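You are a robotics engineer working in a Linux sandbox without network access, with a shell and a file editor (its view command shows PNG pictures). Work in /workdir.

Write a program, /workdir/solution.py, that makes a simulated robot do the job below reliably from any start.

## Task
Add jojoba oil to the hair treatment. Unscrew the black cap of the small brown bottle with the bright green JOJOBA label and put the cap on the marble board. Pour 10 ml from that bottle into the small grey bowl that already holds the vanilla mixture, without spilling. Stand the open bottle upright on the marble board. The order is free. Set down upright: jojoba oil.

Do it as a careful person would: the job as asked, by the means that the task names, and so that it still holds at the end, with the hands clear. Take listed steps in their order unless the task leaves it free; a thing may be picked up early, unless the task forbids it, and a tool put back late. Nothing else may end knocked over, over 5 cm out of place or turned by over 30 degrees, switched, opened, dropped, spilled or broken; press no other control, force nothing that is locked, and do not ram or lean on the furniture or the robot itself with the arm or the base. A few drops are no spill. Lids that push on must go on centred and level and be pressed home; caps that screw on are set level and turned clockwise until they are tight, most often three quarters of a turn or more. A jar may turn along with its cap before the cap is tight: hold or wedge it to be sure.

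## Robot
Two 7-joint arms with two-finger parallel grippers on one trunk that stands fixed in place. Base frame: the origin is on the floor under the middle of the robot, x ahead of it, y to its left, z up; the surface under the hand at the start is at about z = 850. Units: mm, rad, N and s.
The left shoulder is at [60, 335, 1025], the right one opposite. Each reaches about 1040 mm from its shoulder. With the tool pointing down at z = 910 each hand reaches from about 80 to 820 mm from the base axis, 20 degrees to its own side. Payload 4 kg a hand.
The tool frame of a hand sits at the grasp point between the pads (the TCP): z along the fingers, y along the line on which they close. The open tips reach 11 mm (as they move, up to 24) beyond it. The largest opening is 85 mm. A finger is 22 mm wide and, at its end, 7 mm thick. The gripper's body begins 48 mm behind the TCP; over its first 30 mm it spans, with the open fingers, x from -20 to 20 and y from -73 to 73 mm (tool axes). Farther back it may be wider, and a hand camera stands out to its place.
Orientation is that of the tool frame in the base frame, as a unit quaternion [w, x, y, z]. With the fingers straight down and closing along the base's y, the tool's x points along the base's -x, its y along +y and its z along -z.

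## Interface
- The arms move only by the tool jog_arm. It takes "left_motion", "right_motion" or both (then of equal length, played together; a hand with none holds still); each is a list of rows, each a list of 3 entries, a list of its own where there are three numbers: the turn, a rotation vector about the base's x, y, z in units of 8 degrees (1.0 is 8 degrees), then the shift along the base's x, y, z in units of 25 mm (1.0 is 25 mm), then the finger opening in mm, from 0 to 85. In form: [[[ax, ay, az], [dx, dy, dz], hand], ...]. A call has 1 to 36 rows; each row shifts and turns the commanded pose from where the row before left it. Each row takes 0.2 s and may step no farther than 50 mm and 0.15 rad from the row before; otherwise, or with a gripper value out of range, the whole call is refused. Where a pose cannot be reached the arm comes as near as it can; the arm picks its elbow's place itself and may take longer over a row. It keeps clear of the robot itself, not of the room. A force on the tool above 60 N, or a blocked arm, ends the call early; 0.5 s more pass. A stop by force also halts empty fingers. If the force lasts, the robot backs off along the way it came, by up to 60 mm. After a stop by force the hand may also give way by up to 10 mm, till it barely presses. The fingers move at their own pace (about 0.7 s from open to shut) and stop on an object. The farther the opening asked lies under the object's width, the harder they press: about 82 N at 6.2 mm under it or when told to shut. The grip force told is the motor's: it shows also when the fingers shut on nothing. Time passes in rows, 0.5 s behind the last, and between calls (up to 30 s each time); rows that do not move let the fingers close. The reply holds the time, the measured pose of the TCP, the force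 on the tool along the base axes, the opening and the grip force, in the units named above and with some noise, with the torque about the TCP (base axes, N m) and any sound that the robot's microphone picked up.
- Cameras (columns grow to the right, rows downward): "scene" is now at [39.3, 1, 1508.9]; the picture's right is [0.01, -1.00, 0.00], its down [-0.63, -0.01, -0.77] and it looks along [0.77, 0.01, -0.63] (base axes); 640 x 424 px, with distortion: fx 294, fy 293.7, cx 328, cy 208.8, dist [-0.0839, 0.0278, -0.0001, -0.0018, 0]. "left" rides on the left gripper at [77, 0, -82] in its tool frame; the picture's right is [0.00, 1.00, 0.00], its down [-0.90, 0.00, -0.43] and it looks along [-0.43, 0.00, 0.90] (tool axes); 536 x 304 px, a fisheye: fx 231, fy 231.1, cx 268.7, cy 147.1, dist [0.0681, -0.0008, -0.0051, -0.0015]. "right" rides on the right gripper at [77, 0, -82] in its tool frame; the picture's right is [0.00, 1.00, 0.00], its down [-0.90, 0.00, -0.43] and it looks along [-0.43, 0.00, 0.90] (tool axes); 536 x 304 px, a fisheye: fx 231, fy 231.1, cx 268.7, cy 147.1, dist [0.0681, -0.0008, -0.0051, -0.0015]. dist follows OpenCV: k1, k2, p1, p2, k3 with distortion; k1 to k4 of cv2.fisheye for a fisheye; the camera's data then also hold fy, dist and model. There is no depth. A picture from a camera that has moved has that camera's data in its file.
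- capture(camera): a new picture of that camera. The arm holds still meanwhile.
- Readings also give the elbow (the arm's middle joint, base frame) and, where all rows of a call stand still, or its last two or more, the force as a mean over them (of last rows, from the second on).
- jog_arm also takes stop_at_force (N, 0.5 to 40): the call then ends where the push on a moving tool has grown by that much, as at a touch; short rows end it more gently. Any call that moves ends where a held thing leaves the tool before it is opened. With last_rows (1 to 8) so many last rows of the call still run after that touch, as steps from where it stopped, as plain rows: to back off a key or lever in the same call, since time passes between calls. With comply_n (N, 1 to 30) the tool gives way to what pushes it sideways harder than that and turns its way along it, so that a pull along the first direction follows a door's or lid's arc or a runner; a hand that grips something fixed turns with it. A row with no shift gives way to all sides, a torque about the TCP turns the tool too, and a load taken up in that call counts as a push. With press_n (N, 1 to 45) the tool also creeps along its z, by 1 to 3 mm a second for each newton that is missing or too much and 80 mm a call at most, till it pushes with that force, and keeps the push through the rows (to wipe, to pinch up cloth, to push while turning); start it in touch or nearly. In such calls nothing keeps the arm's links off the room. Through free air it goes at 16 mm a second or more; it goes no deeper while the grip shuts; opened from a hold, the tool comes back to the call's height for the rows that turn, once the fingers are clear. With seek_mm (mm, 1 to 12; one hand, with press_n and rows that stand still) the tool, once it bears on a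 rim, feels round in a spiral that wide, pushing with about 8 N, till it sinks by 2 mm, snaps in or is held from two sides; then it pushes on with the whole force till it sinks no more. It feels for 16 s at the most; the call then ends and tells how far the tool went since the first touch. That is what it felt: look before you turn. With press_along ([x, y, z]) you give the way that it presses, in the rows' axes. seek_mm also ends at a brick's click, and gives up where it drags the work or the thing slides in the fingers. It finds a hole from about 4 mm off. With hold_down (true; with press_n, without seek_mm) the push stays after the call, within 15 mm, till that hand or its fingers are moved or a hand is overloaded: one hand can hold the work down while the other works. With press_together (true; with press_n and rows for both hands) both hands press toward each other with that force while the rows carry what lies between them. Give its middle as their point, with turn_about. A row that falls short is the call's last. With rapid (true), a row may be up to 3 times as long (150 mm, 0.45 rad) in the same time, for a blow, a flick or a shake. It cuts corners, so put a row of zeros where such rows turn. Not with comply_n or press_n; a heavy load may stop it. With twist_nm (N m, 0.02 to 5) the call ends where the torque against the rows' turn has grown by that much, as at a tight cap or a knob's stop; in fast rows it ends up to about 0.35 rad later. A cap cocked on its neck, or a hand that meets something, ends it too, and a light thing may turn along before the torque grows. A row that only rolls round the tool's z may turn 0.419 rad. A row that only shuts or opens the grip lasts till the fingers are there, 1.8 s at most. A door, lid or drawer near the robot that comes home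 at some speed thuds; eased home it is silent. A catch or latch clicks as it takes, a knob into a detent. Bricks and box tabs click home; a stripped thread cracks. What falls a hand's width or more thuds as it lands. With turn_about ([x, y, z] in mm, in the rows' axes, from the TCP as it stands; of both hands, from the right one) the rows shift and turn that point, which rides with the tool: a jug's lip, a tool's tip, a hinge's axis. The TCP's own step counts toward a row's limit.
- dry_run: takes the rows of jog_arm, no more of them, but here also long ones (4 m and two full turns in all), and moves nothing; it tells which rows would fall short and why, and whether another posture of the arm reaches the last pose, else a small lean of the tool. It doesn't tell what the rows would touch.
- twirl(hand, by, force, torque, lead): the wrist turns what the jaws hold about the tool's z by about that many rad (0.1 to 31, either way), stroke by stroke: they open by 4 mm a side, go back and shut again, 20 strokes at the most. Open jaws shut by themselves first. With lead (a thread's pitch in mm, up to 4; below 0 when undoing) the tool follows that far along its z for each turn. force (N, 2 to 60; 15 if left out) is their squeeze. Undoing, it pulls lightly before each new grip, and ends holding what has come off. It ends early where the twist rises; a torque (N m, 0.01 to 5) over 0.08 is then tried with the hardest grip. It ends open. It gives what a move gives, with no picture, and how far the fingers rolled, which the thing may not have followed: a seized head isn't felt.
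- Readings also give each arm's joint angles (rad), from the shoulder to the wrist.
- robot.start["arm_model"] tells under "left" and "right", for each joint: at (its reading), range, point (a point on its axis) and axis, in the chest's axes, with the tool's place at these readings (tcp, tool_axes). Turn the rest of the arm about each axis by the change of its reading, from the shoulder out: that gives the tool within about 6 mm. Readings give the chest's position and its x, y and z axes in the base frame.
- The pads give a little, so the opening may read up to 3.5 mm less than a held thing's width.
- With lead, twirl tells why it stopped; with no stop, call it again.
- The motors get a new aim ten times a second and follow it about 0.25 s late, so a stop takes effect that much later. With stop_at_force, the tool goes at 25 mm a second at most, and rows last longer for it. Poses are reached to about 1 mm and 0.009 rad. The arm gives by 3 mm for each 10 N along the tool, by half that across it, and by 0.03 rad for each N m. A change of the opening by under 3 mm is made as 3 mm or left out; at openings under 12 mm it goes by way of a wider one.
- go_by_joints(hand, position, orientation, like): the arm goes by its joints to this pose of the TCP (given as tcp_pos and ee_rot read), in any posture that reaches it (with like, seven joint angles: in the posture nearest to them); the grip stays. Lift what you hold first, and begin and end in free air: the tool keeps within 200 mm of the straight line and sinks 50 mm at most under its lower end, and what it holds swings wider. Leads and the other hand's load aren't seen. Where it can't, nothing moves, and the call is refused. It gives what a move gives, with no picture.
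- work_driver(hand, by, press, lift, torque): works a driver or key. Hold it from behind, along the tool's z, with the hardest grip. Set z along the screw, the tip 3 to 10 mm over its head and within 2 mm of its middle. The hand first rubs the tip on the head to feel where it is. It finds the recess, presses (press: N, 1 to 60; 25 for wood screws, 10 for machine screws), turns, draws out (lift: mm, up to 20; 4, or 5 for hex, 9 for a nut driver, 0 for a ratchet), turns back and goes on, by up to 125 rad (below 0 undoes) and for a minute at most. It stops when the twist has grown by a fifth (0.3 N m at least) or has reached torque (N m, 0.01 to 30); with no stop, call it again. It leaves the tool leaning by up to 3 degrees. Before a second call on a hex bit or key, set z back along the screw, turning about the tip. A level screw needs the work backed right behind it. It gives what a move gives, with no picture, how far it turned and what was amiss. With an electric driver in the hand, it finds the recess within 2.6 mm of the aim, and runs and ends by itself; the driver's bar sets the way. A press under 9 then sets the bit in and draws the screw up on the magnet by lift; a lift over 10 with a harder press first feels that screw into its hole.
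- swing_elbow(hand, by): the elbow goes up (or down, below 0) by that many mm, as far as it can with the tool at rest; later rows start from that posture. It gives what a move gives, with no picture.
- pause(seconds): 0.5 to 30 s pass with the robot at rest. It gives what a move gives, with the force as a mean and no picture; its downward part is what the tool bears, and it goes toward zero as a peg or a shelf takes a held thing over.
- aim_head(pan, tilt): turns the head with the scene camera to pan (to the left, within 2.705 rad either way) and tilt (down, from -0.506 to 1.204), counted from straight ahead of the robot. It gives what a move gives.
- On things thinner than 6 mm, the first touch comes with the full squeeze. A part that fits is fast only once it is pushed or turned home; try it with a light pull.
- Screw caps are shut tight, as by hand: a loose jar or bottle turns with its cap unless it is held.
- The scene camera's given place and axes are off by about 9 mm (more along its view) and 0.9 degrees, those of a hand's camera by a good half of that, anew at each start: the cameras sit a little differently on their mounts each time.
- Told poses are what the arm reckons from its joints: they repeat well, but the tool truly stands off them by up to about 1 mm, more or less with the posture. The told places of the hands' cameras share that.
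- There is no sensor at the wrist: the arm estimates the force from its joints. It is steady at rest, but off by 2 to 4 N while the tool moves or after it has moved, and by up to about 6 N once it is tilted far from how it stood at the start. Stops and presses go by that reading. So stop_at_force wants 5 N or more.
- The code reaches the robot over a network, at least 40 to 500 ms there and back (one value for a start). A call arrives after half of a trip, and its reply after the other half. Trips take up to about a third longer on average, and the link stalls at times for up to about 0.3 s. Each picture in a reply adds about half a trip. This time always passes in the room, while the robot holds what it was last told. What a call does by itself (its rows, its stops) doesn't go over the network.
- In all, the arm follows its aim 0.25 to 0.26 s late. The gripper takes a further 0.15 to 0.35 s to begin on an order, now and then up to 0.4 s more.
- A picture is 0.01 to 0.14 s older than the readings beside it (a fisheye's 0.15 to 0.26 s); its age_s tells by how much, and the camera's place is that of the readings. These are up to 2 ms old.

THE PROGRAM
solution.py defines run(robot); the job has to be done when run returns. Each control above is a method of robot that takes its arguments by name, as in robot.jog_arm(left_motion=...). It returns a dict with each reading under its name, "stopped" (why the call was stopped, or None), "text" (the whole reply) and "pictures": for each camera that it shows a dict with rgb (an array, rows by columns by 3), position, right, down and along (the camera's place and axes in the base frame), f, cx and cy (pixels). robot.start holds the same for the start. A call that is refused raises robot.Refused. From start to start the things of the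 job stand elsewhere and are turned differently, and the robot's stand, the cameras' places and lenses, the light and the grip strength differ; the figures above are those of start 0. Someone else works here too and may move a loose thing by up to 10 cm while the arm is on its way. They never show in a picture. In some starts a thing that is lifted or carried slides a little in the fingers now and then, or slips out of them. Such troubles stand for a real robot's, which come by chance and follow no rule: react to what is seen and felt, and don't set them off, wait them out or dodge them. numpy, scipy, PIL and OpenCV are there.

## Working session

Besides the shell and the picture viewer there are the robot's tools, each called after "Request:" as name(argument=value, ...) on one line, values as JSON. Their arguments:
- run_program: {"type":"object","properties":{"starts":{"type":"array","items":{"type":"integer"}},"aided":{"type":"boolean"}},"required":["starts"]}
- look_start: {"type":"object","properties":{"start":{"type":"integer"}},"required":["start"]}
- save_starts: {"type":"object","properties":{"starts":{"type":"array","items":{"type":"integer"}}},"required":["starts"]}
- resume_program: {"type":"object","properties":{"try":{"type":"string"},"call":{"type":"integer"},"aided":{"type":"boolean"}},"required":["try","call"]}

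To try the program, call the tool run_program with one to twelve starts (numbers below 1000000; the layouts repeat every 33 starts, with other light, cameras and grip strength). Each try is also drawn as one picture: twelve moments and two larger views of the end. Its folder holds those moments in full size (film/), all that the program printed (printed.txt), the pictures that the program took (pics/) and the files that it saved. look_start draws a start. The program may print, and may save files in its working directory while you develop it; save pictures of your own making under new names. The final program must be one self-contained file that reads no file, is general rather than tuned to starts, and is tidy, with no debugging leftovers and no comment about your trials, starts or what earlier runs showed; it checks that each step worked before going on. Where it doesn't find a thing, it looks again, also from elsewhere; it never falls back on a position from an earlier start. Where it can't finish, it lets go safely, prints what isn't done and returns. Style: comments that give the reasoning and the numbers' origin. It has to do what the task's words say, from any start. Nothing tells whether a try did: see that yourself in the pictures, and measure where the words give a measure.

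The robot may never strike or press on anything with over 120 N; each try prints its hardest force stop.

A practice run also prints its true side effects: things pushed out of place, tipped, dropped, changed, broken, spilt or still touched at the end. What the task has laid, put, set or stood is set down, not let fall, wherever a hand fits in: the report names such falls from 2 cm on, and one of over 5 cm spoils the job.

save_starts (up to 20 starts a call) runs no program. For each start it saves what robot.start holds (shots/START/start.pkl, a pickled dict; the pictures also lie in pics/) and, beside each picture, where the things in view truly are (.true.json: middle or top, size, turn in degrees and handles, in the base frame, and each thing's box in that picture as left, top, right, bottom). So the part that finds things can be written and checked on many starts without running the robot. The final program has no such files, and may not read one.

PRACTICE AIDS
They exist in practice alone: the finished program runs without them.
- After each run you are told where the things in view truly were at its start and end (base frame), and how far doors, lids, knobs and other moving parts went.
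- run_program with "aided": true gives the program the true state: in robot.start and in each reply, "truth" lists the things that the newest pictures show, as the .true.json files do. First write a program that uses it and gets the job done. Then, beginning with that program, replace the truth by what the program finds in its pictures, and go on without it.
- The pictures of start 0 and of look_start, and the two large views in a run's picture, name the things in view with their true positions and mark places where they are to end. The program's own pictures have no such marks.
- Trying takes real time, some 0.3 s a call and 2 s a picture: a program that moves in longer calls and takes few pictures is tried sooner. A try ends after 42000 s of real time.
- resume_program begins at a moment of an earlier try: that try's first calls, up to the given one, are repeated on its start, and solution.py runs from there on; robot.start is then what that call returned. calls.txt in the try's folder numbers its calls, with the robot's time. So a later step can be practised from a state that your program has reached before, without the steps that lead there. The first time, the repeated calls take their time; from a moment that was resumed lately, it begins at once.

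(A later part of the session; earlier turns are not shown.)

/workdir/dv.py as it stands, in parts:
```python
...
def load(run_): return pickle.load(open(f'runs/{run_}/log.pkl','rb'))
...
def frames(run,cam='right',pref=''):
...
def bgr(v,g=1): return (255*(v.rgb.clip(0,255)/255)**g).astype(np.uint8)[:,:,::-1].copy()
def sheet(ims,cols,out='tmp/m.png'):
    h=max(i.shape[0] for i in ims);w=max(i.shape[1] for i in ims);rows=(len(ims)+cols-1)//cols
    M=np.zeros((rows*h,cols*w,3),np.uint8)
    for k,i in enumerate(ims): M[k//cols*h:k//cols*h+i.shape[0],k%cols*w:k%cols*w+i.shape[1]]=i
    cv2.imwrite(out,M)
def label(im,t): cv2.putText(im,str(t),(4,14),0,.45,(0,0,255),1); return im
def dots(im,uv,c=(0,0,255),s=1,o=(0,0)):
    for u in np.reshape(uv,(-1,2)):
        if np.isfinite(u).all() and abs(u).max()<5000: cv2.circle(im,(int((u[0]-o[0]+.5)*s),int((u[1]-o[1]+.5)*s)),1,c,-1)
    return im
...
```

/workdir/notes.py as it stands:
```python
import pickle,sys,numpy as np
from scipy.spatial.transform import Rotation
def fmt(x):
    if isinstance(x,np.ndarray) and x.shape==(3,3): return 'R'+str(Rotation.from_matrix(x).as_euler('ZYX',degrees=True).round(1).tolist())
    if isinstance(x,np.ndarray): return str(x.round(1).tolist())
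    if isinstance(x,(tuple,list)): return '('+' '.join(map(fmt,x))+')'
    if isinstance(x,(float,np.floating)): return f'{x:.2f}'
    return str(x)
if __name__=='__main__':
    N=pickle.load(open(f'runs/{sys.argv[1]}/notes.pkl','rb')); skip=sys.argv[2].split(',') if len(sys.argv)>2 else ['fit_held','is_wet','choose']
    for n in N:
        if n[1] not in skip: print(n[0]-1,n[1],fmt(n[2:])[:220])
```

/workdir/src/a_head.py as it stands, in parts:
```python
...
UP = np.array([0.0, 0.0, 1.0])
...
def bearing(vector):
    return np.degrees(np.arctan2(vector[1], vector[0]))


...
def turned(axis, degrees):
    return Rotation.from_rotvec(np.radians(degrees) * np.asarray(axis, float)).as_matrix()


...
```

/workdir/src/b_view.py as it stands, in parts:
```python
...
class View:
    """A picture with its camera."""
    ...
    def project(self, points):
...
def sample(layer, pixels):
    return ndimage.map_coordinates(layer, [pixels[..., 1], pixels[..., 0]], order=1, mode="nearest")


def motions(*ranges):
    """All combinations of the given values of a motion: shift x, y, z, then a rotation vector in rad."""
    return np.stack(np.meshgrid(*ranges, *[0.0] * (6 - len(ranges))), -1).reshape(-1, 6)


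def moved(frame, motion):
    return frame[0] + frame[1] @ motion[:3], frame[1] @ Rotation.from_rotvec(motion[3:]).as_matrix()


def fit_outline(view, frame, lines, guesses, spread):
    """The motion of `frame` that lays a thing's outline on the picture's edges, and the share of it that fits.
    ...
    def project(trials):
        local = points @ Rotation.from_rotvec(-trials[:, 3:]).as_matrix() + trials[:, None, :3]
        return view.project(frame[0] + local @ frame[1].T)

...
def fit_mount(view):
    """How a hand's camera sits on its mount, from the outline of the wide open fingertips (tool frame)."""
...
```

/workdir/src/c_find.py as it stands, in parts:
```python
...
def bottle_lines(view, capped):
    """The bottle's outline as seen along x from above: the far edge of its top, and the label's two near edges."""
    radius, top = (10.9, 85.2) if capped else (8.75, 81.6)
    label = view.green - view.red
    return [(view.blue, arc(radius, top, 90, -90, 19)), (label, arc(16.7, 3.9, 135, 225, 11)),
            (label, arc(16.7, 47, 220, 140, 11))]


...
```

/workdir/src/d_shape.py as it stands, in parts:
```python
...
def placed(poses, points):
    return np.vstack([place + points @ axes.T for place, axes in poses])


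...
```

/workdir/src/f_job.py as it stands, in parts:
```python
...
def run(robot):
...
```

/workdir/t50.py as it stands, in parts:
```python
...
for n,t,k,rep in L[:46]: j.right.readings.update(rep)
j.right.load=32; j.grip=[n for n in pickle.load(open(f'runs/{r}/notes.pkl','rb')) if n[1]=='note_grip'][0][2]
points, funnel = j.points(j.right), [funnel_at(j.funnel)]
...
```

Request:
run_program(starts=[60,67,68,69,70,71,72,73,74,75,76,77])

```text
start 60: the program ran to its end; ended at 235 s after 99 calls; force stops 0; side effects: none; picture: runs/023_start60/film.png
truly, at the start (base frame, mm): jojoba oil bottle middle [600.0, 80.0, 891.0], turned -90.0 degrees; marble board middle [827.0, 51.0, 859.0], turned -98.0 degrees; small mixing bowl middle [774.0, 54.0, 886.0], turned -98.0 degrees; bottle cap middle [600.0, 80.0, 928.0], turned -90.0 degrees; funnel middle [721.0, -42.0, 963.0], turned -108.0 degrees; cobalt dropper bottle middle [723.0, -37.0, 907.0], turned -98.0 degrees; left table drawer middle [609.0, 250.0, 751.0], slid to 0.0 (shut 0.0, open 320.0); bottle cap middle [775.0, 340.0, 940.0], turned -72.0 degrees; dropper middle [803.0, -111.0, 876.0], turned -89.0 degrees; vanilla extract bottle middle [775.0, 340.0, 897.0], turned -72.0 degrees
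truly, at the end (base frame, mm): jojoba oil bottle middle [881.0, 138.0, 909.0], turned -99.0 degrees; marble board middle [827.0, 51.0, 859.0], turned -98.0 degrees; small mixing bowl middle [774.0, 54.0, 886.0], turned -98.0 degrees; bottle cap middle [775.0, 340.0, 940.0], turned -72.0 degrees; vanilla extract bottle middle [775.0, 340.0, 897.0], turned -72.0 degrees; right table drawer middle [608.0, -450.0, 751.0], slid to 0.0 (shut 0.0, open 320.0); left bulb wall of the serum bottle middle [741.0, 612.0, 948.0], slid to -0.0 (shut 0.0, open 4.0)
truly, parts that move: left table drawer slides from 0 (shut) to 320 (open) mm: 0 at the start, 0 to 0 on the way, 0 at the end; left bulb wall of the serum bottle slides from 0 (shut) to 4 (open) mm: -0 at the start, -0 to -0 on the way, -0 at the end; right bulb wall of the blue bottle slides from 0 (shut) to 4 (open) mm: -0 at the start, -0 to -0 on the way, -0 at the end; left bulb wall of the blue bottle slides from 0 (shut) to 4 (open) mm: -0 at the start, -0 to -0 on the way, -0 at the end; right table drawer slides from 0 (shut) to 320 (open) mm: 0 at the start, 0 to 0 on the way, 0 at the end
The puddle shows 10.2 ml of oil.
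All is done.
oil [0.0, 10.2] end 89.6 regrips 0 dry 0 refused 0 pitches [70]

start 67: the program ran to its end; ended at 264 s after 99 calls; force stops 0; side effects: none; picture: runs/023_start67/film.png
truly, at the start (base frame, mm): jojoba oil bottle middle [600.0, 80.0, 891.0], turned -90.0 degrees; marble board middle [635.0, -249.0, 859.0], turned 22.0 degrees; small mixing bowl middle [659.0, -296.0, 886.0], turned 22.0 degrees; bottle cap middle [600.0, 80.0, 928.0], turned -90.0 degrees
truly, at the end (base frame, mm): jojoba oil bottle middle [566.0, -248.0, 909.0], turned -59.0 degrees; marble board middle [635.0, -249.0, 859.0], turned 22.0 degrees; small mixing bowl middle [659.0, -296.0, 886.0], turned 22.0 degrees; bottle cap middle [594.0, -188.0, 875.0], turned -64.0 degrees; funnel middle [768.0, -295.0, 963.0], turned 11.0 degrees; bottle cap middle [775.0, 340.0, 940.0], turned -72.0 degrees; cobalt dropper bottle middle [763.0, -296.0, 907.0], turned 22.0 degrees; vanilla extract bottle middle [775.0, 340.0, 897.0], turned -72.0 degrees; right table drawer middle [608.0, -450.0, 751.0], slid to 0.0 (shut 0.0, open 320.0); left bulb wall of the serum bottle middle [741.0, 612.0, 948.0], slid to -0.0 (shut 0.0, open 4.0)
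truly, parts that move: left bulb wall of the serum bottle slides from 0 (shut) to 4 (open) mm: -0 at the start, -0 to -0 on the way, -0 at the end; right bulb wall of the blue bottle slides from 0 (shut) to 4 (open) mm: -0 at the start, -0 to -0 on the way, -0 at the end; left table drawer slides from 0 (shut) to 320 (open) mm: 0 at the start, 0 to 0 on the way, 0 at the end; right bulb wall of the serum bottle slides from 0 (shut) to 4 (open) mm: -0 at the start, -0 to -0 on the way, -0 at the end; right table drawer slides from 0 (shut) to 320 (open) mm: 0 at the start, 0 to 0 on the way, 0 at the end
The puddle shows 9.6 ml of oil.
All is done.
oil [0.0, 9.6] end 89.6 regrips 2 dry 0 refused 0 pitches [80]

start 68: the program ran to its end; ended at 245 s after 99 calls; force stops 0; side effects: none; picture: runs/023_start68/film.png
truly, at the start (base frame, mm): jojoba oil bottle middle [550.0, 30.0, 891.0], turned -90.0 degrees; marble board middle [644.0, -261.0, 859.0], turned 91.0 degrees; small mixing bowl middle [697.0, -256.0, 886.0], turned 91.0 degrees; bottle cap middle [550.0, 30.0, 928.0], turned -90.0 degrees; bottle cap middle [725.0, 290.0, 940.0], turned -72.0 degrees; left table drawer middle [558.0, 200.0, 751.0], slid to 0.0 (shut 0.0, open 320.0); dropper middle [644.0, -98.0, 876.0], turned 100.0 degrees; vanilla extract bottle middle [725.0, 290.0, 897.0], turned -72.0 degrees; tablespoon measure middle [641.0, -157.0, 871.0], turned -153.0 degrees; funnel middle [734.0, -154.0, 963.0], turned 81.0 degrees
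truly, at the end (base frame, mm): jojoba oil bottle middle [622.0, -330.0, 909.0], turned -97.0 degrees; marble board middle [644.0, -261.0, 859.0], turned 91.0 degrees; small mixing bowl middle [697.0, -256.0, 886.0], turned 91.0 degrees; bottle cap middle [586.0, -277.0, 875.0], turned -63.0 degrees; bottle cap middle [725.0, 290.0, 940.0], turned -72.0 degrees; left bulb wall of the serum bottle middle [691.0, 563.0, 948.0], slid to -0.0 (shut 0.0, open 4.0); bottle cap middle [745.0, 465.0, 925.0], turned -65.0 degrees; vanilla extract bottle middle [725.0, 290.0, 897.0], turned -72.0 degrees; dropper middle [690.0, 565.0, 898.0], turned -70.0 degrees; bottle cap middle [780.0, 380.0, 925.0], turned -78.0 degrees; funnel middle [734.0, -154.0, 963.0], turned 81.0 degrees; hair oil bottle middle [690.0, 565.0, 889.0], turned -70.0 degrees; peppermint oil bottle middle [745.0, 465.0, 889.0], turned -65.0 degrees; tablespoon measure middle [641.0, -157.0, 871.0], turned -153.0 degrees; right table drawer middle [558.0, -500.0, 751.0], slid to 0.0 (shut 0.0, open 320.0); teaspoon measure middle [708.0, -585.0, 852.0], turned -8.0 degrees
truly, parts that move: left table drawer slides from 0 (shut) to 320 (open) mm: 0 at the start, 0 to 0 on the way, 0 at the end; left bulb wall of the serum bottle slides from 0 (shut) to 4 (open) mm: -0 at the start, -0 to -0 on the way, -0 at the end; right bulb wall of the serum bottle slides from 0 (shut) to 4 (open) mm: -0 at the start, -0 to -0 on the way, -0 at the end; right bulb wall of the blue bottle slides from 0 (shut) to 4 (open) mm: -0 at the start, -0 to -0 on the way, -0 at the end; left bulb wall of the blue bottle slides from 0 (shut) to 4 (open) mm: -0 at the start, -0 to -0 on the way, -0 at the end; right table drawer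 slides from 0 (shut) to 320 (open) mm: 0 at the start, 0 to 0 on the way, 0 at the end
The puddle shows 10.4 ml of oil.
All is done.
oil [0.0, 10.4] end 89.6 regrips 0 dry 0 refused 0 pitches [70]

start 69: the program ran to its end; ended at 265 s after 100 calls; force stops 0; side effects: none; picture: runs/023_start69/film.png
truly, at the start (base frame, mm): jojoba oil bottle middle [500.0, 80.0, 891.0], turned -90.0 degrees; marble board middle [770.0, -269.0, 859.0], turned -13.0 degrees; small mixing bowl middle [761.0, -321.0, 886.0], turned -13.0 degrees; bottle cap middle [500.0, 80.0, 928.0], turned -90.0 degrees; bottle cap middle [675.0, 340.0, 940.0], turned -72.0 degrees; vanilla extract bottle middle [675.0, 340.0, 897.0], turned -72.0 degrees; left table drawer middle [508.0, 250.0, 751.0], slid to 0.0 (shut 0.0, open 320.0); right table drawer middle [508.0, -450.0, 751.0], slid to 0.0 (shut 0.0, open 320.0)
truly, at the end (base frame, mm): jojoba oil bottle middle [771.0, -189.0, 909.0], turned -95.0 degrees; marble board middle [770.0, -269.0, 859.0], turned -13.0 degrees; small mixing bowl middle [761.0, -321.0, 886.0], turned -13.0 degrees; bottle cap middle [675.0, 340.0, 940.0], turned -72.0 degrees; vanilla extract bottle middle [675.0, 340.0, 897.0], turned -72.0 degrees; bottle cap middle [695.0, 515.0, 925.0], turned -65.0 degrees; bottle cap middle [730.0, 430.0, 925.0], turned -78.0 degrees; left bulb wall of the serum bottle middle [641.0, 613.0, 948.0], slid to -0.0 (shut 0.0, open 4.0); right bulb wall of the serum bottle middle [639.0, 617.0, 948.0], slid to -0.0 (shut 0.0, open 4.0); teaspoon measure middle [658.0, -535.0, 852.0], turned -8.0 degrees; peppermint oil bottle middle [695.0, 515.0, 889.0], turned -65.0 degrees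; rosemary oil bottle middle [730.0, 430.0, 889.0], turned -78.0 degrees; dropper middle [640.0, 615.0, 898.0], turned -70.0 degrees; right table drawer middle [508.0, -450.0, 751.0], slid to 0.0 (shut 0.0, open 320.0); half-teaspoon measure middle [655.0, -586.0, 852.0], turned -2.0 degrees; left table drawer middle [508.0, 250.0, 751.0], slid to 0.0 (shut 0.0, open 320.0)
truly, parts that move: left table drawer slides from 0 (shut) to 320 (open) mm: 0 at the start, 0 to 0 on the way, 0 at the end; right table drawer slides from 0 (shut) to 320 (open) mm: 0 at the start, 0 to 0 on the way, 0 at the end; left bulb wall of the serum bottle slides from 0 (shut) to 4 (open) mm: -0 at the start, -0 to -0 on the way, -0 at the end; right bulb wall of the serum bottle slides from 0 (shut) to 4 (open) mm: -0 at the start, -0 to -0 on the way, -0 at the end; right bulb wall of the blue bottle slides from 0 (shut) to 4 (open) mm: -0 at the start, -0 to -0 on the way, -0 at the end
The puddle shows 11.0 ml of oil.
All is done.
oil [0.2, 11.0] end 90.4 regrips -1 dry 0 refused 0 pitches [62]

start 70: the program ran to its end; ended at 233 s after 99 calls; force stops 0; side effects: none; picture: runs/023_start70/film.png
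truly, at the start (base frame, mm): jojoba oil bottle middle [550.0, 30.0, 891.0], turned -90.0 degrees; marble board middle [673.0, -316.0, 859.0], turned 23.0 degrees; small mixing bowl middle [698.0, -363.0, 886.0], turned 23.0 degrees; bottle cap middle [550.0, 30.0, 928.0], turned -90.0 degrees; bottle cap middle [725.0, 290.0, 940.0], turned -72.0 degrees; left table drawer middle [559.0, 200.0, 751.0], slid to 0.0 (shut 0.0, open 320.0); vanilla extract bottle middle [725.0, 290.0, 897.0], turned -72.0 degrees
truly, at the end (base frame, mm): jojoba oil bottle middle [619.0, -299.0, 909.0], turned -123.0 degrees; marble board middle [673.0, -316.0, 859.0], turned 23.0 degrees; small mixing bowl middle [698.0, -363.0, 886.0], turned 23.0 degrees; bottle cap middle [725.0, 290.0, 940.0], turned -72.0 degrees; bottle cap middle [628.0, -247.0, 875.0], turned -43.0 degrees; bottle cap middle [745.0, 465.0, 925.0], turned -65.0 degrees; vanilla extract bottle middle [725.0, 290.0, 897.0], turned -72.0 degrees; funnel middle [807.0, -358.0, 963.0], turned 13.0 degrees; bottle cap middle [780.0, 380.0, 925.0], turned -78.0 degrees; hair oil bottle middle [690.0, 565.0, 889.0], turned -70.0 degrees; peppermint oil bottle middle [745.0, 465.0, 889.0], turned -65.0 degrees; right table drawer middle [558.0, -500.0, 751.0], slid to 0.0 (shut 0.0, open 320.0); teaspoon measure middle [708.0, -585.0, 852.0], turned -8.0 degrees; rosemary oil bottle middle [780.0, 380.0, 889.0], turned -78.0 degrees; left table drawer middle [559.0, 200.0, 751.0], slid to 0.0 (shut 0.0, open 320.0); cobalt dropper bottle middle [801.0, -360.0, 907.0], turned 23.0 degrees
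truly, parts that move: left table drawer slides from 0 (shut) to 320 (open) mm: 0 at the start, 0 to 0 on the way, 0 at the end; left bulb wall of the serum bottle slides from 0 (shut) to 4 (open) mm: -0 at the start, -0 to -0 on the way, -0 at the end; right bulb wall of the serum bottle slides from 0 (shut) to 4 (open) mm: -0 at the start, -0 to -0 on the way, -0 at the end; right bulb wall of the blue bottle slides from 0 (shut) to 4 (open) mm: -0 at the start, -0 to -0 on the way, -0 at the end; right table drawer slides from 0 (shut) to 320 (open) mm: 0 at the start, 0 to 0 on the way, 0 at the end
The puddle shows 10.2 ml of oil.
All is done.
oil [0.0, 10.2] end 89.6 regrips 0 dry 0 refused 0 pitches [70]

start 71: the program ran to its end; ended at 249 s after 100 calls; force stops 0; side effects: none; picture: runs/023_start71/film.png
truly, at the start (base frame, mm): jojoba oil bottle middle [500.0, 80.0, 891.0], turned -90.0 degrees; marble board middle [621.0, -216.0, 859.0], turned 101.0 degrees; small mixing bowl middle [672.0, -202.0, 886.0], turned 101.0 degrees; bottle cap middle [500.0, 80.0, 928.0], turned -90.0 degrees; tablespoon measure middle [599.0, -114.0, 871.0], turned -142.0 degrees; funnel middle [690.0, -94.0, 963.0], turned 91.0 degrees; dropper middle [590.0, -56.0, 876.0], turned 110.0 degrees; left bulb wall of the blue bottle middle [636.0, -36.0, 884.0], slid to -0.0 (shut 0.0, open 4.0); cobalt dropper bottle middle [690.0, -99.0, 907.0], turned 102.0 degrees; bottle cap middle [675.0, 340.0, 940.0], turned -72.0 degrees; right table drawer middle [508.0, -450.0, 751.0], slid to 0.0 (shut 0.0, open 320.0); left table drawer middle [508.0, 250.0, 751.0], slid to 0.0 (shut 0.0, open 320.0)
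truly, at the end (base frame, mm): jojoba oil bottle middle [578.0, -263.0, 909.0], turned -115.0 degrees; marble board middle [621.0, -216.0, 859.0], turned 101.0 degrees; small mixing bowl middle [672.0, -202.0, 886.0], turned 101.0 degrees; bottle cap middle [675.0, 340.0, 940.0], turned -72.0 degrees; bottle cap middle [547.0, -221.0, 875.0], turned -47.0 degrees; vanilla extract bottle middle [675.0, 340.0, 897.0], turned -72.0 degrees; bottle cap middle [695.0, 515.0, 925.0], turned -65.0 degrees; bottle cap middle [730.0, 430.0, 925.0], turned -78.0 degrees; left bulb wall of the serum bottle middle [641.0, 613.0, 948.0], slid to -0.0 (shut 0.0, open 4.0); teaspoon measure middle [658.0, -535.0, 852.0], turned -8.0 degrees; peppermint oil bottle middle [695.0, 515.0, 889.0], turned -65.0 degrees; rosemary oil bottle middle [730.0, 430.0, 889.0], turned -78.0 degrees; dropper middle [640.0, 615.0, 898.0], turned -70.0 degrees; right table drawer middle [508.0, -450.0, 751.0], slid to 0.0 (shut 0.0, open 320.0); half-teaspoon measure middle [655.0, -586.0, 852.0], turned -2.0 degrees; left table drawer middle [508.0, 250.0, 751.0], slid to 0.0 (shut 0.0, open 320.0)
truly, parts that move: left bulb wall of the blue bottle slides from 0 (shut) to 4 (open) mm: -0 at the start, -0 to -0 on the way, -0 at the end; right table drawer slides from 0 (shut) to 320 (open) mm: 0 at the start, 0 to 0 on the way, 0 at the end; left table drawer slides from 0 (shut) to 320 (open) mm: 0 at the start, 0 to 0 on the way, 0 at the end; left bulb wall of the serum bottle slides from 0 (shut) to 4 (open) mm: -0 at the start, -0 to -0 on the way, -0 at the end; right bulb wall of the serum bottle slides from 0 (shut) to 4 (open) mm: -0 at the start, -0 to -0 on the way, -0 at the end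; right bulb wall of the blue bottle slides from 0 (shut) to 4 (open) mm: -0 at the start, -0 to -0 on the way, -0 at the end
The puddle shows 10.8 ml of oil.
All is done.
oil [0.6, 10.8] end 90.0 regrips 2 dry 0 refused 0 pitches [80]

start 72: the program ran to its end; ended at 241 s after 100 calls; force stops 0; side effects: none; picture: runs/023_start72/film.png
truly, at the start (base frame, mm): jojoba oil bottle middle [500.0, 130.0, 891.0], turned -90.0 degrees; marble board middle [818.0, -138.0, 859.0], turned -94.0 degrees; small mixing bowl middle [764.0, -138.0, 886.0], turned -94.0 degrees; bottle cap middle [500.0, 130.0, 928.0], turned -90.0 degrees; funnel middle [717.0, -237.0, 963.0], turned -105.0 degrees; bottle cap middle [675.0, 390.0, 940.0], turned -72.0 degrees; cobalt dropper bottle middle [719.0, -232.0, 907.0], turned -94.0 degrees; vanilla extract bottle middle [675.0, 390.0, 897.0], turned -72.0 degrees; left table drawer middle [509.0, 300.0, 751.0], slid to 0.0 (shut 0.0, open 320.0); right bulb wall of the blue bottle middle [753.0, -302.0, 884.0], slid to -0.0 (shut 0.0, open 4.0)
truly, at the end (base frame, mm): jojoba oil bottle middle [919.0, -97.0, 909.0], turned -137.0 degrees; marble board middle [818.0, -138.0, 859.0], turned -94.0 degrees; small mixing bowl middle [764.0, -138.0, 886.0], turned -94.0 degrees; bottle cap middle [675.0, 390.0, 940.0], turned -72.0 degrees; vanilla extract bottle middle [675.0, 390.0, 897.0], turned -72.0 degrees; funnel middle [717.0, -237.0, 963.0], turned -105.0 degrees; teaspoon measure middle [658.0, -485.0, 852.0], turned -8.0 degrees; half-teaspoon measure middle [654.0, -537.0, 852.0], turned -2.0 degrees; bottle cap middle [730.0, 480.0, 925.0], turned -78.0 degrees; bottle cap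 middle [695.0, 565.0, 925.0], turned -65.0 degrees; right table drawer middle [508.0, -400.0, 751.0], slid to 0.0 (shut 0.0, open 320.0); left table drawer middle [509.0, 300.0, 751.0], slid to 0.0 (shut 0.0, open 320.0); cobalt dropper bottle middle [719.0, -232.0, 907.0], turned -94.0 degrees; rosemary oil bottle middle [730.0, 480.0, 889.0], turned -78.0 degrees; left bulb wall of the serum bottle middle [641.0, 662.0, 948.0], slid to -0.0 (shut 0.0, open 4.0); peppermint oil bottle middle [695.0, 565.0, 889.0], turned -65.0 degrees
truly, parts that move: left table drawer slides from 0 (shut) to 320 (open) mm: 0 at the start, 0 to 0 on the way, 0 at the end; right bulb wall of the blue bottle slides from 0 (shut) to 4 (open) mm: -0 at the start, -0 to -0 on the way, -0 at the end; left bulb wall of the serum bottle slides from 0 (shut) to 4 (open) mm: -0 at the start, -0 to -0 on the way, -0 at the end; right bulb wall of the serum bottle slides from 0 (shut) to 4 (open) mm: -0 at the start, -0 to -0 on the way, -0 at the end; left bulb wall of the blue bottle slides from 0 (shut) to 4 (open) mm: -0 at the start, -0 to -0 on the way, -0 at the end; right table drawer slides from 0 (shut) to 320 (open) mm: 0 at the start, 0 to 0 on the way, 0 at the end
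The puddle shows 11.2 ml of oil.
All is done.
oil [0.4, 11.2] end 90.2 regrips 1 dry 0 refused 0 pitches [62]

start 73: the program ran to its end; ended at 216 s after 86 calls; force stops 0; side effects: none; picture: runs/023_start73/film.png
truly, at the start (base frame, mm): jojoba oil bottle middle [500.0, 80.0, 891.0], turned -90.0 degrees; marble board middle [791.0, -182.0, 859.0], turned -61.0 degrees; small mixing bowl middle [746.0, -212.0, 886.0], turned -61.0 degrees; bottle cap middle [500.0, 80.0, 928.0], turned -90.0 degrees; funnel middle [761.0, -320.0, 963.0], turned -72.0 degrees; cobalt dropper bottle middle [759.0, -315.0, 907.0], turned -61.0 degrees
truly, at the end (base frame, mm): jojoba oil bottle middle [500.0, 80.0, 891.0], turned -90.0 degrees; marble board middle [791.0, -182.0, 859.0], turned -61.0 degrees; small mixing bowl middle [746.0, -212.0, 886.0], turned -61.0 degrees; bottle cap middle [500.0, 80.0, 928.0], turned -90.0 degrees; bottle cap middle [675.0, 340.0, 940.0], turned -72.0 degrees; vanilla extract bottle middle [675.0, 340.0, 897.0], turned -72.0 degrees; bottle cap middle [695.0, 515.0, 925.0], turned -65.0 degrees; bottle cap middle [730.0, 430.0, 925.0], turned -78.0 degrees; left bulb wall of the serum bottle middle [641.0, 612.0, 948.0], slid to -0.0 (shut 0.0, open 4.0); peppermint oil bottle middle [695.0, 515.0, 889.0], turned -65.0 degrees; rosemary oil bottle middle [730.0, 430.0, 889.0], turned -78.0 degrees; dropper middle [640.0, 615.0, 898.0], turned -70.0 degrees; left table drawer middle [509.0, 250.0, 751.0], slid to 0.0 (shut 0.0, open 320.0); hair oil bottle middle [640.0, 615.0, 889.0], turned -70.0 degrees
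truly, parts that move: left bulb wall of the serum bottle slides from 0 (shut) to 4 (open) mm: -0 at the start, -0 to -0 on the way, -0 at the end; left table drawer slides from 0 (shut) to 320 (open) mm: 0 at the start, 0 to 0 on the way, 0 at the end; right bulb wall of the serum bottle slides from 0 (shut) to 4 (open) mm: -0 at the start, -0 to -0 on the way, -0 at the end; right table drawer slides from 0 (shut) to 320 (open) mm: 0 at the start, 0 to 0 on the way, 0 at the end
take_bottle: the bottle is no longer at its place
locate_bottle: no upright jojoba bottle shows
take_bottle: the bottle is no longer at its place
take_bottle: the bottle is no longer at its place
take_bottle: the bottle is no longer at its place
take_bottle: the bottle is no longer at its place
Not done, or not seen to be: unscrew the cap, set the cap upright on the board, pour 10 ml, stand the bottle on the board.
oil [] end None regrips -1 dry 0 refused 0 pitches []

start 74: the program ran to its end; ended at 244 s after 98 calls; force stops 0; side effects: none; picture: runs/023_start74/film.png
truly, at the start (base frame, mm): jojoba oil bottle middle [500.0, 30.0, 891.0], turned -90.0 degrees; marble board middle [811.0, -67.0, 859.0], turned -91.0 degrees; small mixing bowl middle [757.0, -71.0, 886.0], turned -91.0 degrees; bottle cap middle [500.0, 30.0, 928.0], turned -90.0 degrees; funnel middle [716.0, -172.0, 963.0], turned -101.0 degrees; cobalt dropper bottle middle [717.0, -166.0, 907.0], turned -91.0 degrees; right bulb wall of the blue bottle middle [756.0, -235.0, 884.0], slid to -0.0 (shut 0.0, open 4.0); bottle cap middle [675.0, 290.0, 940.0], turned -72.0 degrees; dropper middle [805.0, -231.0, 876.0], turned -82.0 degrees
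truly, at the end (base frame, mm): jojoba oil bottle middle [898.0, -11.0, 909.0], turned -110.0 degrees; marble board middle [811.0, -67.0, 859.0], turned -91.0 degrees; small mixing bowl middle [757.0, -71.0, 886.0], turned -91.0 degrees; bottle cap middle [675.0, 290.0, 940.0], turned -72.0 degrees; bottle cap middle [695.0, 465.0, 925.0], turned -65.0 degrees; vanilla extract bottle middle [675.0, 290.0, 897.0], turned -72.0 degrees; bottle cap middle [730.0, 380.0, 925.0], turned -78.0 degrees; peppermint oil bottle middle [695.0, 465.0, 889.0], turned -65.0 degrees; hair oil bottle middle [640.0, 565.0, 889.0], turned -70.0 degrees; rosemary oil bottle middle [730.0, 380.0, 889.0], turned -78.0 degrees; funnel middle [716.0, -172.0, 963.0], turned -101.0 degrees; teaspoon measure middle [658.0, -585.0, 852.0], turned -8.0 degrees; right table drawer middle [508.0, -500.0, 751.0], slid to 0.0 (shut 0.0, open 320.0); half-teaspoon measure middle [654.0, -637.0, 852.0], turned -2.0 degrees; left table drawer middle [509.0, 200.0, 751.0], slid to 0.0 (shut 0.0, open 320.0); cobalt dropper bottle middle [717.0, -166.0, 907.0], turned -91.0 degrees
truly, parts that move: right bulb wall of the blue bottle slides from 0 (shut) to 4 (open) mm: -0 at the start, -0 to -0 on the way, -0 at the end; left bulb wall of the serum bottle slides from 0 (shut) to 4 (open) mm: -0 at the start, -0 to -0 on the way, -0 at the end; right bulb wall of the serum bottle slides from 0 (shut) to 4 (open) mm: -0 at the start, -0 to -0 on the way, -0 at the end; left table drawer slides from 0 (shut) to 320 (open) mm: 0 at the start, 0 to 0 on the way, 0 at the end; left bulb wall of the blue bottle slides from 0 (shut) to 4 (open) mm: -0 at the start, -0 to -0 on the way, -0 at the end; right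 table drawer slides from 0 (shut) to 320 (open) mm: 0 at the start, 0 to 0 on the way, 0 at the end
The puddle shows 10.2 ml of oil.
All is done.
oil [0.2, 10.2] end 89.4 regrips 0 dry 0 refused 0 pitches [62]

start 75: the program ran to its end; ended at 266 s after 97 calls; force stops 0; side effects: none; picture: runs/023_start75/film.png
truly, at the start (base frame, mm): jojoba oil bottle middle [600.0, 30.0, 891.0], turned -90.0 degrees; marble board middle [694.0, -270.0, 859.0], turned 24.0 degrees; small mixing bowl middle [719.0, -317.0, 886.0], turned 24.0 degrees; bottle cap middle [600.0, 30.0, 928.0], turned -90.0 degrees
truly, at the end (base frame, mm): jojoba oil bottle middle [639.0, -253.0, 909.0], turned -117.0 degrees; marble board middle [694.0, -270.0, 859.0], turned 24.0 degrees; small mixing bowl middle [719.0, -317.0, 886.0], turned 24.0 degrees; bottle cap middle [662.0, -209.0, 875.0], turned -39.0 degrees; bottle cap middle [775.0, 290.0, 940.0], turned -72.0 degrees; funnel middle [829.0, -311.0, 963.0], turned 14.0 degrees; vanilla extract bottle middle [775.0, 290.0, 897.0], turned -72.0 degrees; bottle cap middle [795.0, 465.0, 925.0], turned -65.0 degrees; right table drawer middle [608.0, -500.0, 751.0], slid to 0.0 (shut 0.0, open 320.0)
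truly, parts that move: left bulb wall of the serum bottle slides from 0 (shut) to 4 (open) mm: -0 at the start, -0 to -0 on the way, -0 at the end; left table drawer slides from 0 (shut) to 320 (open) mm: 0 at the start, 0 to 0 on the way, 0 at the end; right bulb wall of the blue bottle slides from 0 (shut) to 4 (open) mm: -0 at the start, -0 to -0 on the way, -0 at the end; right bulb wall of the serum bottle slides from 0 (shut) to 4 (open) mm: -0 at the start, -0 to -0 on the way, -0 at the end; right table drawer slides from 0 (shut) to 320 (open) mm: 0 at the start, 0 to 0 on the way, 0 at the end
The puddle shows 10.2 ml of oil.
All is done.
oil [0.0, 10.2] end 88.6 regrips 0 dry 0 refused 0 pitches [70]

start 76: the program ran to its end; ended at 275 s after 98 calls; force stops 0; side effects: none; picture: runs/023_start76/film.png
truly, at the start (base frame, mm): jojoba oil bottle middle [600.0, 30.0, 891.0], turned -90.0 degrees; marble board middle [728.0, -241.0, 859.0], turned 94.0 degrees; small mixing bowl middle [780.0, -233.0, 886.0], turned 94.0 degrees; bottle cap middle [600.0, 30.0, 928.0], turned -90.0 degrees; tablespoon measure middle [719.0, -137.0, 871.0], turned -149.0 degrees; dropper middle [718.0, -78.0, 876.0], turned 103.0 degrees; funnel middle [812.0, -128.0, 963.0], turned 84.0 degrees
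truly, at the end (base frame, mm): jojoba oil bottle middle [707.0, -286.0, 909.0], turned -90.0 degrees; marble board middle [728.0, -241.0, 859.0], turned 94.0 degrees; small mixing bowl middle [780.0, -233.0, 886.0], turned 94.0 degrees; bottle cap middle [663.0, -257.0, 875.0], turned -44.0 degrees; bottle cap middle [775.0, 290.0, 940.0], turned -72.0 degrees; vanilla extract bottle middle [775.0, 290.0, 897.0], turned -72.0 degrees; bottle cap middle [795.0, 465.0, 925.0], turned -65.0 degrees; right table drawer middle [608.0, -500.0, 751.0], slid to 0.0 (shut 0.0, open 320.0)
truly, parts that move: left bulb wall of the serum bottle slides from 0 (shut) to 4 (open) mm: -0 at the start, -0 to -0 on the way, -0 at the end; right bulb wall of the blue bottle slides from 0 (shut) to 4 (open) mm: -0 at the start, -0 to -0 on the way, -0 at the end; left bulb wall of the blue bottle slides from 0 (shut) to 4 (open) mm: -0 at the start, -0 to -0 on the way, -0 at the end; right bulb wall of the serum bottle slides from 0 (shut) to 4 (open) mm: -0 at the start, -0 to -0 on the way, -0 at the end; left table drawer slides from 0 (shut) to 320 (open) mm: 0 at the start, 0 to 0 on the way, 0 at the end; right table drawer slides from 0 (shut) to 320 (open) mm: 0 at the start, 0 to 0 on the way, 0 at the end
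The puddle shows 9.2 ml of oil.
All is done.
oil [0.4, 9.2] end 89.2 regrips 0 dry 0 refused 0 pitches [62]

start 77: the program ran to its end; ended at 237 s after 98 calls; force stops 0; side effects: none; picture: runs/023_start77/film.png
truly, at the start (base frame, mm): jojoba oil bottle middle [500.0, 130.0, 891.0], turned -90.0 degrees; marble board middle [555.0, -128.0, 859.0], turned -3.0 degrees; small mixing bowl middle [556.0, -182.0, 886.0], turned -3.0 degrees; funnel middle [656.0, -226.0, 963.0], turned -13.0 degrees; bottle cap middle [500.0, 130.0, 928.0], turned -90.0 degrees; cobalt dropper bottle middle [651.0, -225.0, 907.0], turned -3.0 degrees; tablespoon measure middle [659.0, -132.0, 871.0], turned 114.0 degrees; right bulb wall of the blue bottle middle [720.0, -188.0, 884.0], slid to -0.0 (shut 0.0, open 4.0); dropper middle [718.0, -139.0, 876.0], turned 6.0 degrees
truly, at the end (base frame, mm): jojoba oil bottle middle [517.0, -26.0, 909.0], turned -74.0 degrees; marble board middle [555.0, -128.0, 859.0], turned -3.0 degrees; small mixing bowl middle [556.0, -182.0, 886.0], turned -3.0 degrees; bottle cap middle [675.0, 390.0, 940.0], turned -72.0 degrees; funnel middle [656.0, -226.0, 963.0], turned -13.0 degrees; vanilla extract bottle middle [675.0, 390.0, 897.0], turned -72.0 degrees; teaspoon measure middle [658.0, -485.0, 852.0], turned -8.0 degrees; cobalt dropper bottle middle [651.0, -225.0, 907.0], turned -3.0 degrees; half-teaspoon measure middle [654.0, -537.0, 852.0], turned -2.0 degrees; bottle cap middle [730.0, 480.0, 925.0], turned -78.0 degrees; right table drawer middle [508.0, -400.0, 751.0], slid to 0.0 (shut 0.0, open 320.0); left table drawer middle [509.0, 300.0, 751.0], slid to 0.0 (shut 0.0, open 320.0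); rosemary oil bottle middle [730.0, 480.0, 889.0], turned -78.0 degrees; peppermint oil bottle middle [695.0, 565.0, 889.0], turned -65.0 degrees; tablespoon measure middle [659.0, -132.0, 871.0], turned 114.0 degrees; right bulb wall of the blue bottle middle [720.0, -188.0, 884.0], slid to -0.0 (shut 0.0, open 4.0)
truly, parts that move: right bulb wall of the blue bottle slides from 0 (shut) to 4 (open) mm: -0 at the start, -0 to -0 on the way, -0 at the end; left table drawer slides from 0 (shut) to 320 (open) mm: 0 at the start, 0 to 0 on the way, 0 at the end; left bulb wall of the serum bottle slides from 0 (shut) to 4 (open) mm: -0 at the start, -0 to -0 on the way, -0 at the end; right table drawer slides from 0 (shut) to 320 (open) mm: 0 at the start, 0 to 0 on the way, 0 at the end; left bulb wall of the blue bottle slides from 0 (shut) to 4 (open) mm: -0 at the start, -0 to -0 on the way, -0 at the end
The puddle shows 10.0 ml of oil.
All is done.
oil [0.2, 10.0] end 89.4 regrips 0 dry 0 refused 0 pitches [90]
```

```bash
cd /workdir && python notes.py 023_start73 | cut -c1-100 | grep -v "868.0\])$" | head -24; cat > t52.py <<'EOF'
from dv import *
import sys
ims=[]
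for r,idx in (('023_start73',slice(0,6)),('023_start69',slice(0,4)),('023_start74',slice(0,4))):
    J=np.array([500.,30 if r[-2:]=='74' else 80,850])
    for v in [v for v in frames(r) if 'bottle' in v.tag][idx]:
        c=v.project(J+42*UP); h=int(max(22,60*231/np.linalg.norm(J+42*UP-v.place))); o=(c-h).astype(int); s=200/(2*h)
        im=cv2.warpAffine(bgr(v,0.7),np.array([[s,0,-o[0]*s+s/2],[0,s,-o[1]*s+s/2]]),(200,200),flags=cv2.INTER_CUBIC)
        fr=J,turned(UP,bearing(J-v.place)); lines=bottle_lines(v,True)
        m,share=fit_outline(v,fr,lines,motions(range(-20,21),range(-12,13)),np.array([50,50,1e-3,1e-4,1e-4,1e-4]))
        for _,l in lines: dots(im,v.project(placed([moved(fr,m)],l)),s=s,o=o)
        ims.append(label(im,f'{r[-2:]} {v.i} {share:.2f} {m[:2].round()}'))
sheet(ims,7)
EOF
python t52.py
```

```text
0 spot_label ([509.2, 65.5, 850.0])
3 find_board ((0.53 [788.0, -175.0, 868.0] 296.75))
5 find_board ((0.58 [788.0, -177.0, 868.0] 296.75))
5 find_bowl ((0.71 [749.0, -207.0, 903.0]))
5 find_funnel ((0.89 [762.5, -310.5, 999.0]))
7 spot_label ([502.6, 83.6, 850.0])
7 fit_standing ([498.7, 81.4, 850.0])
11 spot_label ([500.7, 81.1, 850.0])
11 fit_standing ([500.1, 80.9, 850.0])
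13 spot_label ([502.1, 80.8, 850.0])
13 fit_standing (None)
20 spot_label ([503.1, 83.6, 850.0])
20 fit_standing (None)
22 spot_label ([496.9, 87.3, 850.0])
22 fit_standing (None)
24 spot_label ([502.7, 79.7, 850.0])
24 fit_standing (None)
26 spot_label (None)
26 spot_label (None)
26 fit_standing (None)
30 spot_label ([502.6, 83.9, 850.0])
30 fit_standing ([499.0, 81.7, 850.0])
34 spot_label ([500.3, 81.0, 850.0])
34 fit_standing ([499.4, 81.3, 850.0])
```

View /workdir/tmp/m.png

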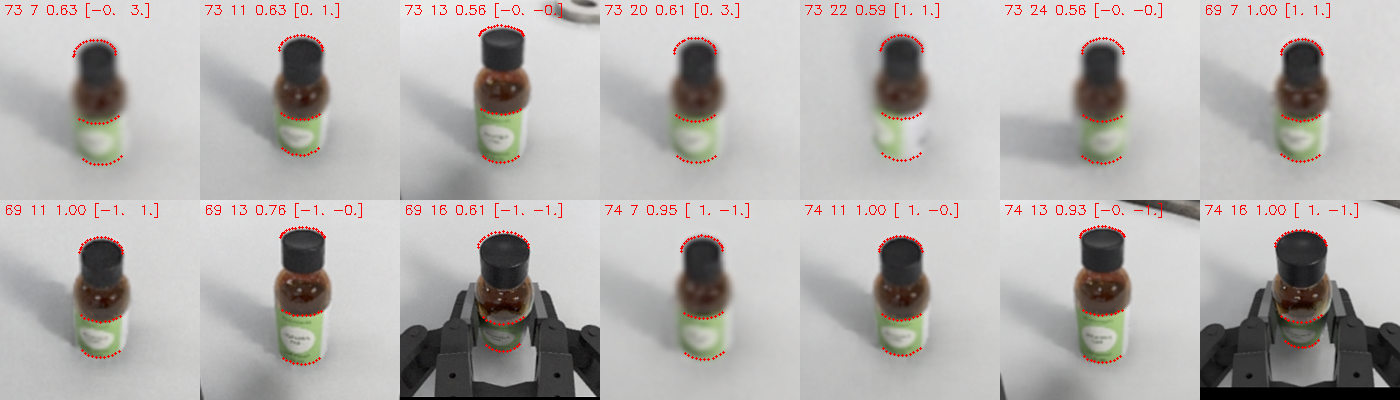

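```bash
cd /workdir && cat > t53.py <<'EOF'
from dv import *
def resid(v,fr,lines):
    out=[]
    for layer,l in lines:
        px=v.project(placed([fr],l)); run=np.gradient(px,axis=0); nrm=run[:,::-1]*(1,-1)/np.linalg.norm(run,axis=1,keepdims=True); steps=np.arange(-5,5.01,0.1)
        rise=10*ndimage.gaussian_filter1d(sample(layer,px+steps[:,None,None]*nrm),7,0,order=1)[20:-20]; out.append(steps[20+rise.argmax(0)])
    return out
import re
for r in [r for r in sorted(os.listdir('runs')) if r[:3] in ('022','023')]:
    F=[v for v in frames(r) if 'bottle' in v.tag][:4]; N=pickle.load(open(f'runs/{r}/notes.pkl','rb')); J=[n[2] for n in N if n[1]=='fit_standing' and n[2] is not None][1]
    J=np.array([round(J[0]/50)*50,round((J[1]-30)/50)*50+30,850.]); m0,sh0=fit_mount(View(load(r)[0][3]['pictures']['right'])); out=f'{r[-2:]} m{m0[:3].round().astype(int).tolist()}{sh0:.2f}'.replace(' ','')
    for v in F[1:4:2]+[F[2]]:
        fr=J,turned(UP,bearing(J-v.place)); out+=' |'
        for g in (1,2.2):
            lines=bottle_lines(v,True); lines[0]=(200*(v.blue/200)**g,lines[0][1])
            m,share=fit_outline(v,fr,lines,motions(range(-8,9),range(-8,9)),np.array([50,50,1e-3,1e-4,1e-4,1e-4])); R=resid(v,moved(fr,m),lines)
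            out+=f' {share:.2f} {np.median(np.r_[R[0][:3],R[0][-3:]]):+.1f}{np.median(R[0][6:13]):+.1f}{np.median(R[1]):+.1f}{np.median(R[2]):+.1f}'
    print(out)
EOF
python t53.py
```

```text
57m[-1,0,-4]1.00 | 0.76 -0.6-0.9+0.2-0.2 1.00 -0.0-0.1+0.2-0.2 | 0.80 -0.3-0.1+0.3-0.4 0.88 +0.2+0.1-0.4+0.2 | 0.83 -0.7-0.6+0.1-0.2 1.00 -0.1-0.1-0.1-0.1
58m[4,-2,-8]1.00 | 0.98 -0.2-0.2-0.0-0.1 0.98 +0.2-0.0-0.1+0.1 | 0.98 +0.1+0.2-0.1+0.2 0.93 +0.5+0.5-0.1+0.3 | 0.98 -0.1+0.2-0.3-0.1 0.98 +0.1+0.5-0.3-0.0
59m[2,-5,-3]0.89 | 1.00 +0.1-0.0-0.1-0.0 1.00 +0.4+0.2-0.2+0.2 | 0.80 +0.0+0.2+0.1+1.0 0.78 +0.3+0.8+0.3+0.8 | 0.98 +0.3+0.4-0.4+0.1 0.83 +0.7+0.7-0.3+0.1
60m[1,8,-8]0.96 | 0.98 -0.1-0.1-0.0-0.1 1.00 +0.3+0.2-0.1+0.2 | 0.93 -0.2-0.0+0.8-0.4 0.93 +0.1+0.1+0.5-0.0 | 1.00 -0.2-0.1-0.1-0.0 0.95 +0.1-0.0-0.0-0.0
61m[1,1,2]0.98 | 1.00 -0.4-0.6-0.0-0.3 1.00 +0.2-0.1-0.1-0.2 | 0.90 -0.4-0.1+0.7-0.5 0.90 +0.1-0.0+0.2+0.2 | 0.90 -0.7-0.5+0.1-0.4 1.00 -0.0-0.0-0.1-0.1
62m[-1,5,7]1.00 | 1.00 +0.2+0.2-0.1+0.1 1.00 +0.4+0.4-0.1+0.1 | 0.68 +0.6+1.2-0.0+0.2 0.66 +0.9+1.4-0.0+0.2 | 1.00 +0.4+0.7-0.3-0.0 0.90 +0.7+0.9-0.2-0.0
63m[5,-1,5]1.00 | 0.98 -0.2-0.1-0.2-0.3 1.00 +0.2+0.1-0.5-0.0 | 0.93 +0.2+0.2+0.5+0.6 0.68 +0.3+0.1-0.0+1.2 | 0.95 +0.0+0.2-0.3-0.0 0.93 +0.5+0.5-0.2+0.1
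64m[1,2,-12]0.89 | 1.00 -0.0-0.0-0.2-0.1 1.00 +0.3+0.2-0.4+0.1 | 0.68 +0.8+1.4+0.2+0.2 0.63 +1.2+1.6+0.1+0.2 | 1.00 +0.2+0.4-0.3-0.0 0.93 +0.5+0.8-0.2-0.0
65m[6,1,0]0.91 | 1.00 -0.1-0.1-0.1-0.3 1.00 +0.2+0.1-0.3-0.0 | 0.95 +0.2+0.4-0.5+0.1 0.73 +0.6+0.9-0.5+0.1 | 0.98 -0.2-0.1-0.3-0.3 0.98 +0.0+0.1-0.3-0.1
60m[1,8,-8]0.96 | 1.00 -0.1-0.2+0.1-0.1 1.00 +0.2-0.0-0.1+0.1 | 0.93 -0.3-0.3+0.5-0.2 0.95 +0.1-0.1+0.3-0.0 | 1.00 -0.3-0.1+0.2-0.0 0.95 -0.1-0.0+0.1-0.0
67m[-2,4,0]1.00 | 1.00 -0.5-0.6-0.0-0.3 1.00 +0.1-0.1-0.0-0.1 | 0.68 -0.9-0.7+1.0-0.3 0.83 -0.2-0.1+1.0-0.0 | 0.93 -0.7-0.6+0.1-0.2 1.00 -0.1-0.0-0.1-0.1
68m[-5,0,2]0.96 | 1.00 -0.1-0.0-0.0-0.0 1.00 +0.3+0.3-0.2+0.2 | 1.00 +0.3+0.5-0.0+0.5 0.73 +0.7+1.0-0.1+0.5 | 1.00 -0.1+0.1-0.1-0.1 1.00 +0.2+0.3-0.2+0.1
69m[1,-2,7]1.00 | 1.00 -0.4-0.6+0.2-0.1 1.00 +0.0-0.3+0.1-0.0 | 0.61 -1.2-1.4+0.6+0.2 0.63 -0.7-1.0+0.6+0.1 | 0.76 -0.6-1.0+0.3-0.0 1.00 -0.2-0.5+0.3-0.1
70m[0,0,-9]1.00 | 1.00 -0.3-0.6+0.3-0.1 1.00 +0.2-0.1+0.1-0.0 | 0.93 +0.0+0.2+0.3+0.3 0.83 +0.4+0.7+0.3+0.3 | 1.00 -0.4-0.4-0.0-0.2 1.00 +0.0+0.1-0.1-0.1
71m[4,2,8]0.95 | 0.95 -0.3-0.2-0.0-0.6 1.00 +0.1+0.1-0.4-0.1 | 0.93 -0.1-0.0+0.4-0.0 0.83 +0.4+0.2+0.2+0.7 | 0.98 -0.4-0.3-0.0-0.4 1.00 +0.1+0.1-0.3-0.1
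72m[-1,-3,6]1.00 | 0.98 -0.2-0.3+0.1-0.2 0.98 +0.2-0.0-0.0-0.0 | 0.93 -0.5-0.5+0.7-0.2 0.95 -0.1-0.2+0.6-0.0 | 0.98 -0.3-0.2-0.0-0.2 0.98 -0.0+0.1-0.1-0.0
73m[2,-4,-10]1.00 | 0.63 -0.9-1.2-0.0-0.2 1.00 -0.1-0.5+0.1-0.3 | 0.61 -0.8-0.8-0.0-1.1 0.80 -0.1-0.2-0.0-0.9 | 0.56 -1.4-1.6+0.2-0.1 0.66 -0.7-0.9+0.2-0.1
74m[0,-1,2]0.98 | 1.00 -0.3-0.3+0.1-0.3 1.00 +0.2-0.0-0.1-0.0 | 1.00 -0.1-0.0+0.2+0.2 0.98 +0.4+0.4-0.1+0.5 | 0.93 -0.7-0.8-0.0-0.2 1.00 -0.3-0.2-0.0-0.2
75m[-3,-1,-6]1.00 | 1.00 -0.2-0.0-0.0-0.2 1.00 +0.3+0.3-0.3+0.1 | 0.90 +0.0+0.2-0.0+0.6 0.83 +0.4+0.4-0.5+1.2 | 1.00 -0.1-0.0-0.2-0.1 0.98 +0.3+0.4-0.4+0.1
76m[0,1,-3]1.00 | 1.00 -0.1-0.0-0.0-0.0 1.00 +0.2+0.3-0.2+0.2 | 1.00 +0.1+0.3+0.2+0.4 0.93 +0.3+0.2-0.0+0.7 | 1.00 +0.2+0.5-0.3-0.0 0.98 +0.5+0.7-0.3-0.0
77m[-3,-4,0]1.00 | 0.98 -0.0+0.1-0.1-0.1 0.98 +0.3+0.3-0.3+0.1 | 0.59 +1.0+1.6-0.5-0.0 0.54 +1.3+1.9-0.5-0.0 | 0.98 -0.1+0.1-0.3-0.1 0.98 +0.2+0.2-0.4+0.1
```

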